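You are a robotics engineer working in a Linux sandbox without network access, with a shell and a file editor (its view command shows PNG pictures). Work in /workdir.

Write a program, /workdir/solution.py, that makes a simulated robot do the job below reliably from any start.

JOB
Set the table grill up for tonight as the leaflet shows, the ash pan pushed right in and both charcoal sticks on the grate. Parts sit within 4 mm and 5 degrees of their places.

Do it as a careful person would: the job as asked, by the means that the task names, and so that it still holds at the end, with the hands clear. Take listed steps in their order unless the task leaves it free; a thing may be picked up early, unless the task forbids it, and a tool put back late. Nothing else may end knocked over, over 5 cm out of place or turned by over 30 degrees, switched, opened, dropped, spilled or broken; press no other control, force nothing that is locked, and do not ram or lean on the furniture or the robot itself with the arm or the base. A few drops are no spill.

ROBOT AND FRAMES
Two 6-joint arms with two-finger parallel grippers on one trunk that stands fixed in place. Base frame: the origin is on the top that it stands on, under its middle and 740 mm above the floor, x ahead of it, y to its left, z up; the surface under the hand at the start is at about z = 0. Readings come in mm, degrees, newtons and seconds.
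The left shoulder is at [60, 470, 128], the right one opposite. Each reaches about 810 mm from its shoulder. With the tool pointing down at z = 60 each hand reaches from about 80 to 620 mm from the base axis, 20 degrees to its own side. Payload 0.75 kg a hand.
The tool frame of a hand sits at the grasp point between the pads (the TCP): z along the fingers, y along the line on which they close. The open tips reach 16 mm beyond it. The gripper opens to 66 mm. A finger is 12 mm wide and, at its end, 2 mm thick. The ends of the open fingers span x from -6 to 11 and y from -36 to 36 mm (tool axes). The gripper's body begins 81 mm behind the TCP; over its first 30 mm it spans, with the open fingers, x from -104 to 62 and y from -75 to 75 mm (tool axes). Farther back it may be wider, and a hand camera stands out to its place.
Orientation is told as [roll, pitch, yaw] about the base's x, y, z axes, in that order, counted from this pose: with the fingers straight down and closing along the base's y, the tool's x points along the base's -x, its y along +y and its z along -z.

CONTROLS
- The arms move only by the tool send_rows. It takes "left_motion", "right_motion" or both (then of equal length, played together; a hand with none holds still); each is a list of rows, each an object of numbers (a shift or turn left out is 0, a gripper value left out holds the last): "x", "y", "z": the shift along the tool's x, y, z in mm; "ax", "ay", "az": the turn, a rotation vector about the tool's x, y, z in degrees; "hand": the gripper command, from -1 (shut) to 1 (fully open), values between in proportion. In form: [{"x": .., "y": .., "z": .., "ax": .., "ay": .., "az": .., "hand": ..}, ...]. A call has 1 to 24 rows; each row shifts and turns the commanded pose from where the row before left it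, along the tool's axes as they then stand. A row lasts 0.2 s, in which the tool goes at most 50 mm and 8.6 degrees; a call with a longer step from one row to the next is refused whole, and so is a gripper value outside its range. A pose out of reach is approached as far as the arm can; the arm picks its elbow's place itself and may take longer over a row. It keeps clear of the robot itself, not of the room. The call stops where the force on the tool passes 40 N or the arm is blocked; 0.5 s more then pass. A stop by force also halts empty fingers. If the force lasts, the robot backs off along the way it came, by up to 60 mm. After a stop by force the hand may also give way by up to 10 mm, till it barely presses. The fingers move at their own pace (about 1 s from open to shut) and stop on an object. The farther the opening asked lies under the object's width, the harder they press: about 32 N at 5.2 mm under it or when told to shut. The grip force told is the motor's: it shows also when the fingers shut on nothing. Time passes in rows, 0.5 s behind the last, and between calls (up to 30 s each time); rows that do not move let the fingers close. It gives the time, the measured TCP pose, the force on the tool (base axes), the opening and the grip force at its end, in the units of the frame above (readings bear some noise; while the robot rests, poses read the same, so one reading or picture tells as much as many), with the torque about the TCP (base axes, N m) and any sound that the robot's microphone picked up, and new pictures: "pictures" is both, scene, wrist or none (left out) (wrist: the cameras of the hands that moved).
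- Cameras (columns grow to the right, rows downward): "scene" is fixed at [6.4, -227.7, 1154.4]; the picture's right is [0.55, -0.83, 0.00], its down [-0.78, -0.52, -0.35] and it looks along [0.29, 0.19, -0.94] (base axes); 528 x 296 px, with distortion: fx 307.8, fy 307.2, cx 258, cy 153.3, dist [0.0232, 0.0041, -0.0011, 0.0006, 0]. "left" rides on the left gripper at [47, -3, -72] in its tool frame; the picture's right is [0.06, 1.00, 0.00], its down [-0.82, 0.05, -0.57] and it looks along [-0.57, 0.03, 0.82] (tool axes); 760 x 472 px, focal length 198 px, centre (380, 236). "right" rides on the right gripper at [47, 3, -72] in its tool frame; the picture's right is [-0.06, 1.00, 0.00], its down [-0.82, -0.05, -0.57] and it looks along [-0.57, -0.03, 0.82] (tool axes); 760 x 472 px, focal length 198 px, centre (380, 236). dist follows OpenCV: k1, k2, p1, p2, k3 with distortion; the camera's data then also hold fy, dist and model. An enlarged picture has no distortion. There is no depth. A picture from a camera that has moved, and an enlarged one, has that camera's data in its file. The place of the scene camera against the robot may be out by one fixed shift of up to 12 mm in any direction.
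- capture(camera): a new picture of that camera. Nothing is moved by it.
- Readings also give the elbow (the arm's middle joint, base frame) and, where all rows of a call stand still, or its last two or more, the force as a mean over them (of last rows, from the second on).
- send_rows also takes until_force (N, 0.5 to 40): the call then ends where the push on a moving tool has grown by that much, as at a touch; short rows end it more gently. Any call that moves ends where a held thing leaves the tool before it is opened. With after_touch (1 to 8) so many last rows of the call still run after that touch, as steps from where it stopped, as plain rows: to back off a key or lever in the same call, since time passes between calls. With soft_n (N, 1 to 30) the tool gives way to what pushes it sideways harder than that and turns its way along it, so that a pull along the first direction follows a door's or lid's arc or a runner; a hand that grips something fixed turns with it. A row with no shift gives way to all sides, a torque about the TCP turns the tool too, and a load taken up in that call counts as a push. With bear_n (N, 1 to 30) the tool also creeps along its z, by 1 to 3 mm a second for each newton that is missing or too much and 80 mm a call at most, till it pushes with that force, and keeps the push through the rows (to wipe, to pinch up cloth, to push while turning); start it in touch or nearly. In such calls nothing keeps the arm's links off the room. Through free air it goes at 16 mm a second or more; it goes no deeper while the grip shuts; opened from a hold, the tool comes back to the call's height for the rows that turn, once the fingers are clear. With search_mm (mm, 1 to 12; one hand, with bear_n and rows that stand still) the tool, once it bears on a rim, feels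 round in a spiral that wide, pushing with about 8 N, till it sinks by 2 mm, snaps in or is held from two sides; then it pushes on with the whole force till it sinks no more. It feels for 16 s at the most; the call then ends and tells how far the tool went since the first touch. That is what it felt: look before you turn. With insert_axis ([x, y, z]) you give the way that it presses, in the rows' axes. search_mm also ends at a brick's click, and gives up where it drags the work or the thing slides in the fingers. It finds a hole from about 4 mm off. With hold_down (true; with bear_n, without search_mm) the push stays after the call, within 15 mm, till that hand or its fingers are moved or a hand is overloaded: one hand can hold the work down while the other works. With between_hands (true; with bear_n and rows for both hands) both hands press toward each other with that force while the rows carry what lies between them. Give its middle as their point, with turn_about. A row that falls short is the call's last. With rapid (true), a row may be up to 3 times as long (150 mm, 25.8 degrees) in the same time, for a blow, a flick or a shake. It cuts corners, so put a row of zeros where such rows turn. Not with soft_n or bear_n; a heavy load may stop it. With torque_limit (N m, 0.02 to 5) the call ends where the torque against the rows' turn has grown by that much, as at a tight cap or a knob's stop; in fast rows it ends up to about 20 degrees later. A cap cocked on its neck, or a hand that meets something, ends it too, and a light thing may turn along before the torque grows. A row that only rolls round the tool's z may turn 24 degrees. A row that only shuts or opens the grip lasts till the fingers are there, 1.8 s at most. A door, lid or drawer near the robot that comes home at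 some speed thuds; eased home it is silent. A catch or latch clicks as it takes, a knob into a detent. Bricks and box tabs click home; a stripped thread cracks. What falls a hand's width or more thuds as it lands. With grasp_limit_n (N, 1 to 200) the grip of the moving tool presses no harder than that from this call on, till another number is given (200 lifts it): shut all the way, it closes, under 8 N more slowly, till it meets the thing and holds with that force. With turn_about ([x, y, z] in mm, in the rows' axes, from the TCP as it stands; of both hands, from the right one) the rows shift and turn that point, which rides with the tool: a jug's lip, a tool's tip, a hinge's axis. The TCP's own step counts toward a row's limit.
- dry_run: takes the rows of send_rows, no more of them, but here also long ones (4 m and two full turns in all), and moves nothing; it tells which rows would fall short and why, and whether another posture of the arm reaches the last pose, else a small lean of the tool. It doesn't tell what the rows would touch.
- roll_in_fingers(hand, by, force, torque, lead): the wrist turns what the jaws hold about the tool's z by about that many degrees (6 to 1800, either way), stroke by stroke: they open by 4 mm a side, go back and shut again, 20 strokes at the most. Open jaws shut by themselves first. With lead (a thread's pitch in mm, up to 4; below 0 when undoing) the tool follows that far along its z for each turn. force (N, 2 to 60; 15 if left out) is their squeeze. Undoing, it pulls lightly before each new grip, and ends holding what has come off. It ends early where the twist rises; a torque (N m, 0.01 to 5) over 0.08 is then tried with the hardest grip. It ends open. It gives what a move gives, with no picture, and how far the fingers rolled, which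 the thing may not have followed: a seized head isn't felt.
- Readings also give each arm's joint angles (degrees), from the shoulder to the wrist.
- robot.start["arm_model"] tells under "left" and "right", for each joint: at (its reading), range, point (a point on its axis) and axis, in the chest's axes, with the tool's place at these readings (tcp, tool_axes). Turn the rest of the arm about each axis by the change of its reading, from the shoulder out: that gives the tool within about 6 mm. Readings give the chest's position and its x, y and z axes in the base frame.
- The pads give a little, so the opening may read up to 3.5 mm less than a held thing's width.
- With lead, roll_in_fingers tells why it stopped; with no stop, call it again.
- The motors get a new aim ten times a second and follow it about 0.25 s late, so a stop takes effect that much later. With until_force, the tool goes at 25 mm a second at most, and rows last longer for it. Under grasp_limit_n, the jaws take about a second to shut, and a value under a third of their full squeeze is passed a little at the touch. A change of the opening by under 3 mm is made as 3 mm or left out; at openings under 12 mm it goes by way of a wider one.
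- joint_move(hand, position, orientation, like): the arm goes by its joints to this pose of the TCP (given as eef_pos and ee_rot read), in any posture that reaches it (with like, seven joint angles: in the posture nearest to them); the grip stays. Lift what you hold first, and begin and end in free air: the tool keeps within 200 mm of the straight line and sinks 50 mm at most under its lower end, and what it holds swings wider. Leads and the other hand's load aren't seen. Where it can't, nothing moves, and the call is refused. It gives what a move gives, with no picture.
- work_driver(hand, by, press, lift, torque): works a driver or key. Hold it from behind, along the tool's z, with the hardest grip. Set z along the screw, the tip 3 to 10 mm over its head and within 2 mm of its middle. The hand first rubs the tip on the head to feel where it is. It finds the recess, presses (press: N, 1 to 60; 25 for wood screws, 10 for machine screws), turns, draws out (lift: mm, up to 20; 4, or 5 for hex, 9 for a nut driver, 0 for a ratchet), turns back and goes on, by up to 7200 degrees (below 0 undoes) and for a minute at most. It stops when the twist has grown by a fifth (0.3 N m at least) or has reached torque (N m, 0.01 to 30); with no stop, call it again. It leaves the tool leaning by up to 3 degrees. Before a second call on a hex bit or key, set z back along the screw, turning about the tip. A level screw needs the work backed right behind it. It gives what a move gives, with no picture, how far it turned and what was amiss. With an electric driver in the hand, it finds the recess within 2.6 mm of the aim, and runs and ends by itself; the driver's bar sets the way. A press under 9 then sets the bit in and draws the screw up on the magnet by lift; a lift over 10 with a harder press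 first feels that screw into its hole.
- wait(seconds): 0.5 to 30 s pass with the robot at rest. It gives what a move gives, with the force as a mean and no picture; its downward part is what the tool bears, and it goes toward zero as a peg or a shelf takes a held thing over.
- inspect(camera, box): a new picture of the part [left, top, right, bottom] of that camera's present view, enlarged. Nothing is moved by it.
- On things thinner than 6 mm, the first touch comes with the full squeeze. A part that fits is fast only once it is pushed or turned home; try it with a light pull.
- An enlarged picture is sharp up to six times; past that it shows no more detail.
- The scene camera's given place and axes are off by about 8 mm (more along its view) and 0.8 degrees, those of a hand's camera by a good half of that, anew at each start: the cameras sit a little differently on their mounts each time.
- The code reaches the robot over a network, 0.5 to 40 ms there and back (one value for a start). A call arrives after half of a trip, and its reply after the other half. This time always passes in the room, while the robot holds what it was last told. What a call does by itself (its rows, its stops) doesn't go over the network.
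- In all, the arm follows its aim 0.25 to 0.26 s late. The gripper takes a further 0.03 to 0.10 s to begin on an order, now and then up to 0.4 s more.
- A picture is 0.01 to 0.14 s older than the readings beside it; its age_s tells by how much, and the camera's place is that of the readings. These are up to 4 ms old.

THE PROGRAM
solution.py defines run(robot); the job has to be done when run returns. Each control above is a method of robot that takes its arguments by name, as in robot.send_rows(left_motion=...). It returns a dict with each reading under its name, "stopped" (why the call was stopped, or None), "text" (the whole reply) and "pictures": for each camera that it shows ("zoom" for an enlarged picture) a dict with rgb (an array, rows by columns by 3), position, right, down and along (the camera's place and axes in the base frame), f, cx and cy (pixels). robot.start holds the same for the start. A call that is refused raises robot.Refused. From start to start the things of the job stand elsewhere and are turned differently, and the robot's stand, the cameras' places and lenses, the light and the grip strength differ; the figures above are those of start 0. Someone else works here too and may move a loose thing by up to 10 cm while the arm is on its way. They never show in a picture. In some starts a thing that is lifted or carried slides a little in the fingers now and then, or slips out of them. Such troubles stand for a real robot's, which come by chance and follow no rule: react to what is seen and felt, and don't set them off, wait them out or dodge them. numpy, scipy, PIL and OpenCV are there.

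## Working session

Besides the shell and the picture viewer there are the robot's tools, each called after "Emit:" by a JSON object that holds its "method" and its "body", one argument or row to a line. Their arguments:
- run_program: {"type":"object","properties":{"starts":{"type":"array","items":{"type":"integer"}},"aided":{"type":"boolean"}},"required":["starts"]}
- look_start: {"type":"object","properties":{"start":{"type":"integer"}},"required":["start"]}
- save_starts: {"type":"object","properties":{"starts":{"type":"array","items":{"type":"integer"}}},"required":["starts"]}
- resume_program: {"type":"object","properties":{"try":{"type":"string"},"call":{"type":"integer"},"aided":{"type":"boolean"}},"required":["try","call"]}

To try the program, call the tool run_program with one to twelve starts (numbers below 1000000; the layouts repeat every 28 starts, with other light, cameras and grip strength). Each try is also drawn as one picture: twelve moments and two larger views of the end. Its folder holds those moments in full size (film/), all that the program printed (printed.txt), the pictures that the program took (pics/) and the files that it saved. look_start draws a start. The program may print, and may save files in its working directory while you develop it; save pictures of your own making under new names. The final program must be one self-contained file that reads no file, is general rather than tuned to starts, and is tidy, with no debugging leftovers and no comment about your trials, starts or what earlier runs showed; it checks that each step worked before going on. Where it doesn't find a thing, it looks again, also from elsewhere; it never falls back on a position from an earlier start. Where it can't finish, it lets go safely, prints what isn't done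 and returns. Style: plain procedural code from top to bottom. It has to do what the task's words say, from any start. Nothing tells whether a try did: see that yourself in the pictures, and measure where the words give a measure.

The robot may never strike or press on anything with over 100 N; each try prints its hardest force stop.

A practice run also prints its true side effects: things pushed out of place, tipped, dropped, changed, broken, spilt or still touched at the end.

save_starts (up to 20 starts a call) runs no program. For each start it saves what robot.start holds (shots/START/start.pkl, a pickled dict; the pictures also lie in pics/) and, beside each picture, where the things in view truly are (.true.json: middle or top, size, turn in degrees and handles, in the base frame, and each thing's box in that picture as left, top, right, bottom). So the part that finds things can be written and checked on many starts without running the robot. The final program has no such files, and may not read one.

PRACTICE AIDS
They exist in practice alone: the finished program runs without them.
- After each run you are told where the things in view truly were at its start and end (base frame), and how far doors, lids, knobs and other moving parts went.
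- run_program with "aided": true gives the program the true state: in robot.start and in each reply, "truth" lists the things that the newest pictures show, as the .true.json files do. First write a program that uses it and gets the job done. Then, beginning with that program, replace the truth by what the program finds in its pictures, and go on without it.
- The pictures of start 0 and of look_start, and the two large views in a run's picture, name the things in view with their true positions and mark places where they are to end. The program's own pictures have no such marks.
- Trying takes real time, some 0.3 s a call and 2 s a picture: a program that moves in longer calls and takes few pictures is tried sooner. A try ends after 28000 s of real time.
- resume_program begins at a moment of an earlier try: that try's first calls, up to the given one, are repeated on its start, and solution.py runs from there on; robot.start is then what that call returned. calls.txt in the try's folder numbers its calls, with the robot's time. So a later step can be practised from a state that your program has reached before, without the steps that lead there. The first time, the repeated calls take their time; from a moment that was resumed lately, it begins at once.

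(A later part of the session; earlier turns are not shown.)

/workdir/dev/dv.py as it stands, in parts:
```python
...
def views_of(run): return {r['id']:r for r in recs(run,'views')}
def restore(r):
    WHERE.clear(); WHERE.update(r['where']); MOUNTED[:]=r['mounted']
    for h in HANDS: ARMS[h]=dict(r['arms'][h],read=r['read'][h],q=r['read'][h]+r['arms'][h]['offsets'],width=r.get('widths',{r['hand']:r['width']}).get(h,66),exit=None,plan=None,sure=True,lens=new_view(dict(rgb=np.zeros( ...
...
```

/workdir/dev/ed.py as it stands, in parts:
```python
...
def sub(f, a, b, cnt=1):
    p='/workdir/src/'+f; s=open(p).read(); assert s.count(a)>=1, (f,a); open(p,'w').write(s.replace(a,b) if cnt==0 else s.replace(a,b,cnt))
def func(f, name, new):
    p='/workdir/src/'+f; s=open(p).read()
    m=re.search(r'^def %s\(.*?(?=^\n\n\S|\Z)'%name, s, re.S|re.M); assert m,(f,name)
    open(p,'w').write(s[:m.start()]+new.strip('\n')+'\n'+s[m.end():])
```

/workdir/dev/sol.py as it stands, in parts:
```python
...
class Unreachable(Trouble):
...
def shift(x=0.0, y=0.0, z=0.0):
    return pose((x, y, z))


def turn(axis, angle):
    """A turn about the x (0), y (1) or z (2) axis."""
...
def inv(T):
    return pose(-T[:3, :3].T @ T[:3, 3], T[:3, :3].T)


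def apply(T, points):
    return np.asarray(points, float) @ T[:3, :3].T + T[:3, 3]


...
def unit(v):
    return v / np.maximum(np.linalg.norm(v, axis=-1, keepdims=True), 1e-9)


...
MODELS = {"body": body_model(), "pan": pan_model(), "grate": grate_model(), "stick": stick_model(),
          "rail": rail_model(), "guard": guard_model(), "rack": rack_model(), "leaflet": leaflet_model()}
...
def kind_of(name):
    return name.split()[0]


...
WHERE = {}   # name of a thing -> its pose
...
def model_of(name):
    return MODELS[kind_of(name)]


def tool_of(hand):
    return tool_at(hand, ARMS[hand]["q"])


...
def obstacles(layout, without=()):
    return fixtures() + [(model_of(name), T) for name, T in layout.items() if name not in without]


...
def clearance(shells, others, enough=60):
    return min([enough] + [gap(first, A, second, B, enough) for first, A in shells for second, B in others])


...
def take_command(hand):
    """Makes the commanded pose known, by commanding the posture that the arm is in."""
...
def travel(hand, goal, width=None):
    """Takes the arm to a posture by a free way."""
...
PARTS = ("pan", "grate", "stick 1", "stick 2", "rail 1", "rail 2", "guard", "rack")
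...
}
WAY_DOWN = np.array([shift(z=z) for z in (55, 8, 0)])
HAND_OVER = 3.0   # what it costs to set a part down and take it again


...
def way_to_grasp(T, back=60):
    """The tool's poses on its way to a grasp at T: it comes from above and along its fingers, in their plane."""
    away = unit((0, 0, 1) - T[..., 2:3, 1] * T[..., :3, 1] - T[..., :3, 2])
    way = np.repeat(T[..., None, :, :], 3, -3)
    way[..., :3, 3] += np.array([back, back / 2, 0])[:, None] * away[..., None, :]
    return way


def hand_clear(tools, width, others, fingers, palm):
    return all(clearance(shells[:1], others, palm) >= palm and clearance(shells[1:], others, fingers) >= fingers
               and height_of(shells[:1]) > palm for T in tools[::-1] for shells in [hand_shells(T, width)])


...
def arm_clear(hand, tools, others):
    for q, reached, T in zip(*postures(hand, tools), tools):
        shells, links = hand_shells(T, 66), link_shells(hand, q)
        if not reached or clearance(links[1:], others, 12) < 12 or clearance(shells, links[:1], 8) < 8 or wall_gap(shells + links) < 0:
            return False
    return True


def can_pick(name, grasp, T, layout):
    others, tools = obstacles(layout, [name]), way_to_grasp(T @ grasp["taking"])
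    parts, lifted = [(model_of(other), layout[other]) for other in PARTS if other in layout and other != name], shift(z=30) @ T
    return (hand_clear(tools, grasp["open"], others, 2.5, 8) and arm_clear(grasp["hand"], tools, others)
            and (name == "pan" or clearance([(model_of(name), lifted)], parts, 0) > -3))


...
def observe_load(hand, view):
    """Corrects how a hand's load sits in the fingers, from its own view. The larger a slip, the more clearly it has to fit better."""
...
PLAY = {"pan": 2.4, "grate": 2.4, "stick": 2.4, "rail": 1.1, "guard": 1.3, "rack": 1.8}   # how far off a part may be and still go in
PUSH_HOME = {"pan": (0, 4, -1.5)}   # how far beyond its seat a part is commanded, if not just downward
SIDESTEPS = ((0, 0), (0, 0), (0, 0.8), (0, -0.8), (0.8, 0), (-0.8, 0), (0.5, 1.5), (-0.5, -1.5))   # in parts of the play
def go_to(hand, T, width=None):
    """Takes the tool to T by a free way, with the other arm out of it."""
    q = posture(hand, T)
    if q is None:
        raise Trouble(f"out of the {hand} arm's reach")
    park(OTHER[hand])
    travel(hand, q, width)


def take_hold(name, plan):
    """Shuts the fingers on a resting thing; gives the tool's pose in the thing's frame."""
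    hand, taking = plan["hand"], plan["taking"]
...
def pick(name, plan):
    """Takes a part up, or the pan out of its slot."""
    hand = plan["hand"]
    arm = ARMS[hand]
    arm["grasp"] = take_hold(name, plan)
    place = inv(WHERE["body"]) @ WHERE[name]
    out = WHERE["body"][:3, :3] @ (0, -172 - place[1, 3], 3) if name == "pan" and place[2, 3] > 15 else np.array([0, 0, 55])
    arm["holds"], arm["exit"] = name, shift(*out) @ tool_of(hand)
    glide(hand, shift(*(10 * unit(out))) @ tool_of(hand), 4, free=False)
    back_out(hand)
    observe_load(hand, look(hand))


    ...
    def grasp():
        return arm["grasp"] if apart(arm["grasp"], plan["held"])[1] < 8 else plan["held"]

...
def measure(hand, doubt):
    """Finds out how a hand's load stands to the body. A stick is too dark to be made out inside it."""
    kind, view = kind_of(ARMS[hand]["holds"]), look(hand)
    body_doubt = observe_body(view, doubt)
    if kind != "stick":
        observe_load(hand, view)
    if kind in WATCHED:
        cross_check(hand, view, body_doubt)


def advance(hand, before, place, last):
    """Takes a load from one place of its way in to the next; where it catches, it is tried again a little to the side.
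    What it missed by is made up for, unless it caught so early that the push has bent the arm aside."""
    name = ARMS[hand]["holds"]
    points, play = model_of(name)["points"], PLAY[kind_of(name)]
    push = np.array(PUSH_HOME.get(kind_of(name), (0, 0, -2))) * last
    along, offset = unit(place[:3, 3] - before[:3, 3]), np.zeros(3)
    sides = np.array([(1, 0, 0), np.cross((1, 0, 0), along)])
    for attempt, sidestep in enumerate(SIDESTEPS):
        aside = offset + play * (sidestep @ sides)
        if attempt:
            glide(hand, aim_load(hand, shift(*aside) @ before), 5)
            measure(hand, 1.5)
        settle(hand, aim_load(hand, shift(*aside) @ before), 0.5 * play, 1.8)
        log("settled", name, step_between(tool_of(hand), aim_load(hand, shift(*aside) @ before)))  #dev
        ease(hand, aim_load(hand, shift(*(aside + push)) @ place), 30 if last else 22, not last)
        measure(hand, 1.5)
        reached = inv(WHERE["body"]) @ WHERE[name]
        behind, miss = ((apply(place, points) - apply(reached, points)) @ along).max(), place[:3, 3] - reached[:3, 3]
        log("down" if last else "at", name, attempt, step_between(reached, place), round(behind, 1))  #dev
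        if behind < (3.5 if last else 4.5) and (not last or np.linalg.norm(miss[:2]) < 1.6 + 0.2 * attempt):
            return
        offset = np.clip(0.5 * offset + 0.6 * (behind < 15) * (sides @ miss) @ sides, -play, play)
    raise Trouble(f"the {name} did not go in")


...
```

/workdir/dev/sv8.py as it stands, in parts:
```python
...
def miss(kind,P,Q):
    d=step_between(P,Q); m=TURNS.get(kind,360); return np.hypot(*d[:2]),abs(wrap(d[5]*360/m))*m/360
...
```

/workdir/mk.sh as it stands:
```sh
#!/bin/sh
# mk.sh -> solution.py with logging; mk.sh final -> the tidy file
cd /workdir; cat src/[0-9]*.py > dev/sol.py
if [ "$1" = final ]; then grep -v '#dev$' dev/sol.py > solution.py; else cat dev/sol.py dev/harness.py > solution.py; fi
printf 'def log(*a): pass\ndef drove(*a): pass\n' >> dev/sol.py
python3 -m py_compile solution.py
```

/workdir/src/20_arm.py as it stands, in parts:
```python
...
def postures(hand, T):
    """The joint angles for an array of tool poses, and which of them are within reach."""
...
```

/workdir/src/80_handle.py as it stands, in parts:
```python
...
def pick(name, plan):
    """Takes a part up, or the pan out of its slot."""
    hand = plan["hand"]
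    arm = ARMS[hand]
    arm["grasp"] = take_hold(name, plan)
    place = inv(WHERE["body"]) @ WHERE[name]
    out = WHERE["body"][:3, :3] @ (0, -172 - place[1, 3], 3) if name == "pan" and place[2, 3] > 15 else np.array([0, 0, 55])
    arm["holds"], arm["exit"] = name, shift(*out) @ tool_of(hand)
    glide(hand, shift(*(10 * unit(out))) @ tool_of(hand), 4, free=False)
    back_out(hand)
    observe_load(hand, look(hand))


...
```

```bash
cd /workdir/dev; export OMP_NUM_THREADS=1 OPENBLAS_NUM_THREADS=1; cat ed.py; cat > e1.py <<'E'
from ed import *
sub('75_plan','''WAY_DOWN = np.array([shift(z=z) for z in (55, 8, 0)])
''','''WAY_DOWN = np.array([shift(z=z) for z in (55, 8, 0)])
STRAIGHT_UP, SLANTS = np.array([0, 0, 55]), [apply(turn(2, angle), (40, 0, 55)) for angle in range(0, 360, 45)]
''')
func('75_plan','can_pick','''def other_parts(name, layout):
    return [(model_of(other), layout[other]) for other in PARTS if other in layout and other != name]


def way_out(name, grasp, T, layout):
    """The shift that takes a part at T into free air: the pan is drawn out of its slot, anything else is lifted,
    on a slant if that keeps it from brushing another part."""
    def room(lift, shells, enough):
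        return clearance([(model_of(name), shift(*(share * lift)) @ T) for share in (0.3, 0.55, 0.8)], shells, enough)

    place, others = inv(layout["body"]) @ T, obstacles(layout, [name])
    if name == "pan" and place[2, 3] > 15:
        return layout["body"][:3, :3] @ (0, -172 - place[1, 3], 3)
    if room(STRAIGHT_UP, other_parts(name, layout), 5) < 5:
        for lift in sorted(SLANTS, key=lambda lift: -room(lift, others, 20)):
            tools = np.array([shift(*(share * lift)) @ T @ grasp["held"] for share in (0.5, 1)])
            if room(lift, others, 5) >= 5 and hand_clear(tools, grasp["shut"], others, 2.5, 8) and arm_clear(grasp["hand"], tools, others):
                return lift
    return STRAIGHT_UP


def can_pick(name, grasp, T, layout):
    others, tools = obstacles(layout, [name]), way_to_grasp(T @ grasp["taking"])
    if not (hand_clear(tools, grasp["open"], others, 2.5, 8) and arm_clear(grasp["hand"], tools, others)):
        return False
    lifted = shift(*(0.55 * way_out(name, grasp, T, layout))) @ T
    return name == "pan" or clearance([(model_of(name), lifted)], other_parts(name, layout), 0) > -3
''')
sub('80_handle','''    place = inv(WHERE["body"]) @ WHERE[name]
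    out = WHERE["body"][:3, :3] @ (0, -172 - place[1, 3], 3) if name == "pan" and place[2, 3] > 15 else np.array([0, 0, 55])
''','''    out = way_out(name, plan, WHERE[name], WHERE)
''')
sub('80_handle','''    travel(hand, q, width)


def take_hold''','''    travel(hand, q, width)
    take_command(hand)


def take_hold''')
sub('80_handle','''    """Finds out how a hand's load stands to the body. A stick is too dark to be made out inside it."""''',
'''    """Finds out how a hand's load stands to the body. Inside it a stick is too dark to be made out,
    and the hand's own camera cannot tell how far away a rail is."""''')
sub('80_handle','''    if kind != "stick":
        observe_load(hand, view)''','''    if kind not in ("stick", "rail"):
        observe_load(hand, view)''')
sub('80_handle','''        if behind < (3.5 if last else 4.5) and (not last or np.linalg.norm(miss[:2]) < 1.6 + 0.2 * attempt):''',
'''        if behind < (3.5 if last else 4.5) and (not last or np.linalg.norm(miss[:2]) < (3 if located else 1.6 + 0.2 * attempt)):''')
sub('80_handle','''    points, play = model_of(name)["points"], PLAY[kind_of(name)]
''','''    points, play, located = model_of(name)["points"], PLAY[kind_of(name)], kind_of(name) in HELD_BY_SEAT
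''')
sub('80_handle','''PUSH_HOME = {''','''HELD_BY_SEAT = ("rail", "guard")   # what cannot lie off to a side once it is down
PUSH_HOME = {''')
E
python3 e1.py; cd ..; ./mk.sh; cd dev; cat > z10.py <<'E'
from dv import *
V=views_of('032_start206')
r=V[112]; restore(r)
g=dict(hand='left',shut=27,open=32,held=inv(WHERE['rack'])@tool_of('left'));g['taking']=g['held']
t=time.time(); L=way_out('rack',g,WHERE['rack'],WHERE); print(L, WHERE['body'][:3,:3].T@L, time.time()-t, can_pick('rack',g,WHERE['rack'],WHERE))
E
python3 z10.py; cat pl2.py
```

```text
import re
def sub(f, a, b, cnt=1):
    p='/workdir/src/'+f; s=open(p).read(); assert s.count(a)>=1, (f,a); open(p,'w').write(s.replace(a,b) if cnt==0 else s.replace(a,b,cnt))
def func(f, name, new):
    p='/workdir/src/'+f; s=open(p).read()
    m=re.search(r'^def %s\(.*?(?=^\n\n\S|\Z)'%name, s, re.S|re.M); assert m,(f,name)
    open(p,'w').write(s[:m.start()]+new.strip('\n')+'\n'+s[m.end():])
# offline dry run of the top-level planning with perfect execution
import sol
from dv import *
def fmt(B): return '(%d,%d,%d)'%(B[0,3],B[1,3],yaw_of(B))
def lean(p): return np.degrees(np.arcsin(abs(p['taking'][2,1])))
S=[]
sol.pick=lambda n,p: None
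def pd(n,p): WHERE[n]=p['way'][-1]; S.append('%s>%s%s%s'%(n[:3],p['hand'][0].upper(),'%d'%round(lean(p)) if lean(p)>1 else '','s' if n=='pan' and p['at'][0] else ''))
sol.put_down=pd
def db(s): set_place('body',s['path'][-1]); S.append('tow'+s['hand'][0]+fmt(WHERE['body']))
sol.draw_body=db
def pi(n,p): S.append('%s:%s'%(n[:3],p['hand'][0])); return inv(WHERE['body'])@p['way'][-1]
sol.put_in=pi; sol.sits=lambda *a:True; sol.look=lambda *h:None; sol.anchored=lambda v:v; sol.observe_body=lambda *a:None; sol.set_jaws=lambda *a:None
sol.tool_of=lambda h:shift(z=500)
for st in map(int,sys.argv[1:]):
    L=layout_of(st); WHERE.clear(); WHERE.update(L); MOUNTED.clear(); t0=time.time(); S[:]=[fmt(L['body'])]
    try:
        while loose_parts():
            mount(loose_parts()[0])
    except Trouble as t: S.append('FAIL '+str(t))
    print(st,' '.join(S),'%.0fs'%(time.time()-t0),flush=True)Traceback (most recent call last):
  File "/workdir/dev/e1.py", line 2, in <module>
    sub('75_plan','''WAY_DOWN = np.array([shift(z=z) for z in (55, 8, 0)])
    ~~~^^^^^^^^^^^^^^^^^^^^^^^^^^^^^^^^^^^^^^^^^^^^^^^^^^^^^^^^^^^^^^^^^^^
    ''','''WAY_DOWN = np.array([shift(z=z) for z in (55, 8, 0)])
    ^^^^^^^^^^^^^^^^^^^^^^^^^^^^^^^^^^^^^^^^^^^^^^^^^^^^^^^^^^^^
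    STRAIGHT_UP, SLANTS = np.array([0, 0, 55]), [apply(turn(2, angle), (40, 0, 55)) for angle in range(0, 360, 45)]
    ^^^^^^^^^^^^^^^^^^^^^^^^^^^^^^^^^^^^^^^^^^^^^^^^^^^^^^^^^^^^^^^^^^^^^^^^^^^^^^^^^^^^^^^^^^^^^^^^^^^^^^^^^^^^^^^
    ''')
    ^^^^
  File "/workdir/dev/ed.py", line 3, in sub
    p='/workdir/src/'+f; s=open(p).read(); assert s.count(a)>=1, (f,a); open(p,'w').write(s.replace(a,b) if cnt==0 else s.replace(a,b,cnt))
                           ~~~~^^^
FileNotFoundError: [Errno 2] No such file or directory: '/workdir/src/75_plan'
Traceback (most recent call last):
  File "/workdir/dev/z10.py", line 5, in <module>
    t=time.time(); L=way_out('rack',g,WHERE['rack'],WHERE); print(L, WHERE['body'][:3,:3].T@L, time.time()-t, can_pick('rack',g,WHERE['rack'],WHERE))
                     ^^^^^^^
NameError: name 'way_out' is not defined
```

```bash
cd /workdir/dev; export OMP_NUM_THREADS=1 OPENBLAS_NUM_THREADS=1; sed -i "s/'75_plan'/'75_plan.py'/; s/'80_handle'/'80_handle.py'/" e1.py; python3 e1.py; cd ..; ./mk.sh; cd dev; python3 z10.py; (python3 pl2.py $(seq 0 13) > /tmp/p1.txt 2>&1 &  python3 pl2.py $(seq 14 27) > /tmp/p2.txt 2>&1; wait); cat /tmp/p1.txt /tmp/p2.txt
```

```text
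[ 0  0 55] [ 0.  0. 55.] 0.0167386531829834 True
0 (182,87,-92) sti>R rai>R towl(228,66,-116) pan>R pan:l gra:l sti>R sti:r sti>R sti:l rai:r rai:r gua:r rac:l 13s
1 (241,20,122) pan>R pan:l gra:l sti:r sti:r rai:l rai:r gua:r rac:l 1s
2 (556,-102,29) rai>R5 towr(461,-182,10) gua>R pan>R pan:r gra>L gra:r sti:r sti:r rai:r rai:r gua:r rac>L rac:r 5s
3 (499,115,177) rai>L towl(359,122,177) towl(340,25,-178) towr(315,16,177) pan>Rs pan:l gra:l sti>R sti:r sti:r rai:l rai:r gua:r rac:l 6s
4 (578,-90,152) rac>L towr(440,-116,149) towl(346,-35,169) pan>Rs pan:l gra:l sti:r sti:r rai:r rai:r gua:r rac:l 4s
5 (297,-35,-28) sti>R pan>Rs pan:r gra:l sti:r sti:r rai:r rai:r gua>R gua:l rac:l 2s
6 (213,34,155) pan>R5 pan:l gra:l sti:r sti:r rai:r rai:r gua:r rac:l 1s
7 (391,-74,-11) pan>Rs pan:r gra>L gra:r sti:r sti:r rai:r rai:r gua>R gua:r rac>L rac:r 1s
8 (409,6,117) rai>R rac>L towl(329,45,149) towr(262,-26,144) pan>Rs pan:l gra:l sti>R sti:r sti:r rai:r rai:r gua:r rac:l 5s
9 (514,-64,25) towr(409,-82,-4) towl(366,-40,-3) pan>Rs pan:r gra>L gra:r sti:r sti:r rai:r rai:r gua:r rac:l 4s
10 (344,89,-86) towl(315,107,-100) pan>R pan:l gra:l sti:l sti>R sti:l rai:r rai:r gua:r rac:l 13s
11 (389,-17,179) pan>R10 pan:l gra:l sti:r sti:r rai:r rai:r gua:r rac:l 1s
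12 (243,-79,127) pan>Rs pan:l gra>L gra:r sti:r sti:r rai:r rai:r gua:r rac>L rac:r 1s
13 (408,32,-1) sti>R pan:r gra:l sti:r sti>R sti:l rai:r rai>L15 rai:l gua>R15 gua:l rac:l 2s
14 (385,172,-91) pan>R pan:l gra:l sti:l sti>R sti:l rai:l rai>L25 rai:l gua:l rac:l 2s
15 (267,97,-5) sti>R pan:r gra:l sti:r sti:r rai:r rai>R20 rai:l gua>R gua:l rac:l 2s
16 (470,16,173) sti>R towl(395,38,-166) pan>Rs pan:l gra:l sti:r sti>R sti:l rai>R25 rai:r rai:r gua:r rac:l 5s
17 (603,203,-154) rai>L towl(466,233,-151) towl(481,223,-158) pan>R pan:l gra:l sti:l sti>R sti:l rai:l rai:l gua>R15 gua:l rac:l 6s
18 (429,213,146) gua>R25 towl(416,227,153) pan:l gra:l sti:l sti>R sti:l rai:l rai>R rai:l gua:l rac:l 4s
19 (389,-56,-21) sti>R pan>Rs pan:r gra>L gra:r sti:r sti:r rai:r rai:r gua>R gua:l rac>L rac:r 2s
20 (320,-54,-6) pan>Rs pan:r gra:l sti:r sti:r rai:r rai:r gua>R gua:r rac>L rac:l 1s
21 (490,-132,-168) towr(431,-144,-167) pan>Rs pan:l gra>L gra:r sti:r sti:r rai:r rai:r gua:r rac>L rac:r 5s
22 (475,102,83) pan>R sti>L rai>R rai>R gua>R towr(374,4,85) rai>R towr(277,-58,60) pan:r gra:l sti:l sti:r rai:r rai:r gua:r rac:l 6s
23 (220,-21,23) pan>Rs pan:r gra:l sti:r sti>R sti:r rai>R15 rai:r rai:r gua>R5 gua:r rac:l 2s
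24 (222,-29,98) towr(172,-53,74) pan>R10 pan:r gra:l sti:r sti:r rai:r rai:r gua:r rac:l 4s
25 (438,214,-170) pan>R pan:l gra:l sti:l sti>R sti:l rai:l rai:l gua>R gua:l rac:l 2s
26 (374,-89,-28) sti>R pan>Rs pan:r gra>L gra:r sti:r sti:r rai:r rai>R20 rai:r gua>R gua:l rac>L rac:r 2s
27 (395,-59,-4) pan>R pan:r gra>L gra:r sti:r sti:r rai:r rai:r gua:r rac:l 1s
```

```bash
cd /workdir/dev; export OMP_NUM_THREADS=1 OPENBLAS_NUM_THREADS=1; cat >> z10.py <<'E'
T=WHERE['rack']; others=obstacles(WHERE,['rack'])
print(T[:3,3])
for lift in [STRAIGHT_UP]+SLANTS:
    tools = np.array([shift(*(share * lift)) @ T @ g["held"] for share in (0.5, 1)])
    print(lift,[round(float(clearance([(MODELS['rack'], shift(*(share * lift)) @ T) for share in (0.3, 0.55, 0.8)], [o], 20)),1) for o in others], hand_clear(tools,27,others,2.5,8), arm_clear('left',tools,others), postures('left',tools)[1])
E
python3 z10.py; cat ../src/20_arm.py
```

```text
[ 0  0 55] [ 0.  0. 55.] 0.01705026626586914 True
[143.42 210.81   0.07]
[ 0  0 55] [20.0, 20.0, 20.0, 14.4, 20.0, -1.5, 20.0, 20.0, 20.0, 20.0, 20.0, 20.0] True True [ True  True]
[40.  0. 55.] [20.0, 20.0, 20.0, -7.2, 20.0, -5.3, 10.3, 20.0, 20.0, 20.0, 20.0, 20.0] True True [ True  True]
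[28.28 28.28 55.  ] [20.0, 16.4, 20.0, 0.9, 20.0, -2.4, 20.0, 20.0, 20.0, 20.0, 20.0, 20.0] True True [ True  True]
[ 0. 40. 55.] [20.0, 5.6, 20.0, 17.7, 20.0, -2.3, 20.0, 20.0, 20.0, 20.0, 20.0, 20.0] True True [ True  True]
[-28.28  28.28  55.  ] [20.0, 11.3, 20.0, 20.0, 20.0, -2.0, 20.0, 20.0, 20.0, 20.0, 20.0, 20.0] True True [ True  True]
[-40.   0.  55.] [20.0, 20.0, 20.0, 20.0, 20.0, 0.5, 20.0, 20.0, 20.0, 20.0, 20.0, 20.0] True True [ True  True]
[-28.28 -28.28  55.  ] [20.0, 20.0, 20.0, 19.2, 20.0, -1.4, 20.0, 20.0, 20.0, 20.0, 20.0, 20.0] True True [ True  True]
[ -0. -40.  55.] [20.0, 20.0, 20.0, 8.7, 20.0, -3.5, 20.0, 20.0, 20.0, 20.0, 20.0, 20.0] True True [ True  True]
[ 28.28 -28.28  55.  ] [20.0, 20.0, 20.0, -7.2, 20.0, -2.3, 14.0, 20.0, 20.0, 20.0, 20.0, 20.0] True True [ True  True]
# ---------------------------------------------------------------- the arms' geometry

HANDS = ("left", "right")
SIDE = {"left": 1, "right": -1}
OTHER = {"left": "right", "right": "left"}
DOWN = pose(rotation=np.diag([-1.0, 1.0, -1.0]))
LOWEST = np.array([-110, -85, 19, -130, 12, -170])
HIGHEST = np.array([140, 67, 168, 130, 123, 170])
UPPER_ARM, ELBOW_OFFSET, FOREARM, HAND_LENGTH = 300.0, 59.55, 300.0, 199.8
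HEAVINESS = {"pan": 0.05, "grate": 0.45, "stick": 0.08, "rail": 0.12, "guard": 0.15, "rack": 0.12}   # what a load adds to the arm's sag


def kind_of(name):
    return name.split()[0]


def heaviness(name):
    return HEAVINESS[kind_of(name)] if name else 0.0


def lowest_with(load):
    """The joints' lower limits under a load: on a nearly straight arm, its friction would read as a force that stops it."""
    return LOWEST + (0, 0, 30 * heaviness(load), 0, 0, 0)


def shoulder(hand):
    return np.array([60.0, 470.0 * SIDE[hand], 128.0])


def joint_frames(hand, q):
    """The frames behind the six joints, and the tool's."""
    s = -SIDE[hand]
    links = [pose(shoulder(hand)) @ turn(2, s * q[0]), turn(1, q[1]), shift(ELBOW_OFFSET, 0, UPPER_ARM) @ turn(1, q[2]),
             shift(z=FOREARM) @ turn(2, s * q[3]), turn(1, q[4]), turn(2, s * q[5]), shift(z=HAND_LENGTH)]
    return list(itertools.accumulate(links, np.matmul))


def tool_at(hand, q):
    return joint_frames(hand, q)[-1]


def jacobian(hand, q):
    """The step of the tool for one degree of each joint."""
    frames, s = joint_frames(hand, q), -SIDE[hand]
    axes = np.array([F[:3, 1] if k in (1, 2, 4) else s * F[:3, 2] for k, F in enumerate(frames[:6])])
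    return np.c_[np.radians(np.cross(axes, [frames[6][:3, 3] - F[:3, 3] for F in frames[:6]])), axes].T


def postures(hand, T):
    """The joint angles for an array of tool poses, and which of them are within reach."""
    s = -SIDE[hand]
    x, y, z = np.moveaxis(T[..., :3, 3] - HAND_LENGTH * T[..., :3, 2] - shoulder(hand), -1, 0)
    upper, offset = np.hypot(UPPER_ARM, ELBOW_OFFSET), np.arctan2(ELBOW_OFFSET, UPPER_ARM)
    bend = np.arccos(np.clip((x * x + y * y + z * z - upper ** 2 - FOREARM ** 2) / (2 * upper * FOREARM), -1, 1))
    waist, elbow = np.arctan2(y, x), bend + offset
    lift = np.arctan2(np.hypot(x, y), z) - offset - np.arctan2(FOREARM * np.sin(bend), upper + FOREARM * np.cos(bend))
    cw, sw, cp, sp = (f(a)[..., None] for a in (waist, lift + elbow) for f in (np.cos, np.sin))
    outward, across = cw * T[..., 0, :3] + sw * T[..., 1, :3], cw * T[..., 1, :3] - sw * T[..., 0, :3]
    under, along = cp * outward - sp * T[..., 2, :3], sp * outward + cp * T[..., 2, :3]
    q = np.degrees(np.stack([s * waist, lift, elbow, s * np.arctan2(across[..., 2], under[..., 2]),
                             np.arccos(np.clip(along[..., 2], -1, 1)), s * np.arctan2(along[..., 1], -along[..., 0])], -1))
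    return q, ((q >= LOWEST) & (q <= HIGHEST)).all(-1)


def posture(hand, T):
    """The joint angles that put the tool at T, or None if it is out of reach."""
    q, reached = postures(hand, T)
    return q if reached else None


def strain(hand, ways, load=None):
    """How near the joints come to their limits along each way of tool poses; infinite if too near."""
    q = postures(hand, ways)[0]
    slack = (np.minimum(q - lowest_with(load), HIGHEST - q) / (10, 8, 6, 10, 3, 10)).min((-1, -2))
    smooth = np.abs(q - q[..., :1, :]).max((-1, -2)) < 120
    return np.where((slack > 1) & smooth, 3 / np.maximum(slack, 1) ** 2, np.inf)


def camera_mount(hand):
    """The nominal pose of a hand's camera in its tool frame."""
    s = SIDE[hand]
    right, down = unit(np.array([0.0597 * s, 0.9982, 0])), np.array([-0.817, 0.0487 * s, -0.5745])
    along = unit(np.cross(right, down))
    return pose((47.5, -2.85 * s, -71.6), np.c_[right, np.cross(along, right), along])
```

```bash
cd /workdir/dev; export OMP_NUM_THREADS=1 OPENBLAS_NUM_THREADS=1; cat > e1.py <<'E'
from ed import *
sub('75_plan.py','''STRAIGHT_UP, SLANTS = np.array([0, 0, 55]), [apply(turn(2, angle), (40, 0, 55)) for angle in range(0, 360, 45)]
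''','''STRAIGHT_UP = np.array([(0, 0, 10), (0, 0, 55)])
ASIDE_AND_UP = [apply(turn(2, angle), [(30, 0, 5), (30, 0, 55)]) for angle in range(0, 360, 45)]
''')
func('75_plan.py','way_out','''def way_out(name, grasp, T, layout):
    """The two shifts that take a part at T into free air. The pan is drawn out of its slot; anything else is lifted,
    after a step to the side if it would brush another part."""
    def room(way, shells, enough):
        return clearance([(model_of(name), shift(*step) @ T) for step in np.linspace(*way, 5)], shells, enough)

    place, others = inv(layout["body"]) @ T, obstacles(layout, [name])
    if name == "pan" and place[2, 3] > 15:
        return np.array([(0, -10, 0), (0, -172 - place[1, 3], 3)]) @ layout["body"][:3, :3].T
    if room(STRAIGHT_UP, other_parts(name, layout), 5) < 5:
        for way in sorted(ASIDE_AND_UP, key=lambda way: -room(way, others, 20)):
            tools = np.array([shift(*step) @ T @ grasp["held"] for step in way])
            if room(way, others, 6) >= 6 and hand_clear(tools, grasp["shut"], others, 2.5, 8) and arm_clear(grasp["hand"], tools, others):
                return way
    return STRAIGHT_UP
''')
sub('75_plan.py','''shift(*(0.55 * way_out(name, grasp, T, layout))) @ T''','''shift(*way_out(name, grasp, T, layout).mean(0)) @ T''')
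sub('80_handle.py','''    out = way_out(name, plan, WHERE[name], WHERE)
''','''    first, out = way_out(name, plan, WHERE[name], WHERE)
''')
sub('80_handle.py','''shift(*(10 * unit(out)))''','''shift(*first)''')
E
python3 e1.py; cd ..; ./mk.sh; cd dev; cat > z10.py <<'E'
from dv import *
V=views_of('032_start206')
r=V[112]; restore(r)
g=dict(hand='left',shut=27,open=32,held=inv(WHERE['rack'])@tool_of('left'));g['taking']=g['held']
t=time.time(); L=way_out('rack',g,WHERE['rack'],WHERE); print(L, L@WHERE['body'][:3,:3], time.time()-t, can_pick('rack',g,WHERE['rack'],WHERE))
E
python3 z10.py; sed -i 's/^sol.pick=lambda n,p: None/def pk(n,p):\n    w=way_out(n,p,WHERE[n],WHERE)\n    if abs(w[0][:2]).max()>1: S.append("<side>")\nsol.pick=pk/' pl2.py;  (python3 pl2.py $(seq 0 13) > /tmp/p1.txt 2>&1 &  python3 pl2.py $(seq 14 27) > /tmp/p2.txt 2>&1; wait); cat /tmp/p1.txt /tmp/p2.txt | grep -E "side|FAIL|Error"
```

```text
[[-30.   0.   5.]
 [-30.   0.  55.]] [[  6.81 -29.22   5.  ]
 [  6.81 -29.22  55.  ]] 0.01901555061340332 True
10 (344,89,-86) towl(315,107,-100) pan>R pan:l gra:l sti:l sti>R sti:l rai:r rai:r gua:r <side> rac:l 14s
```

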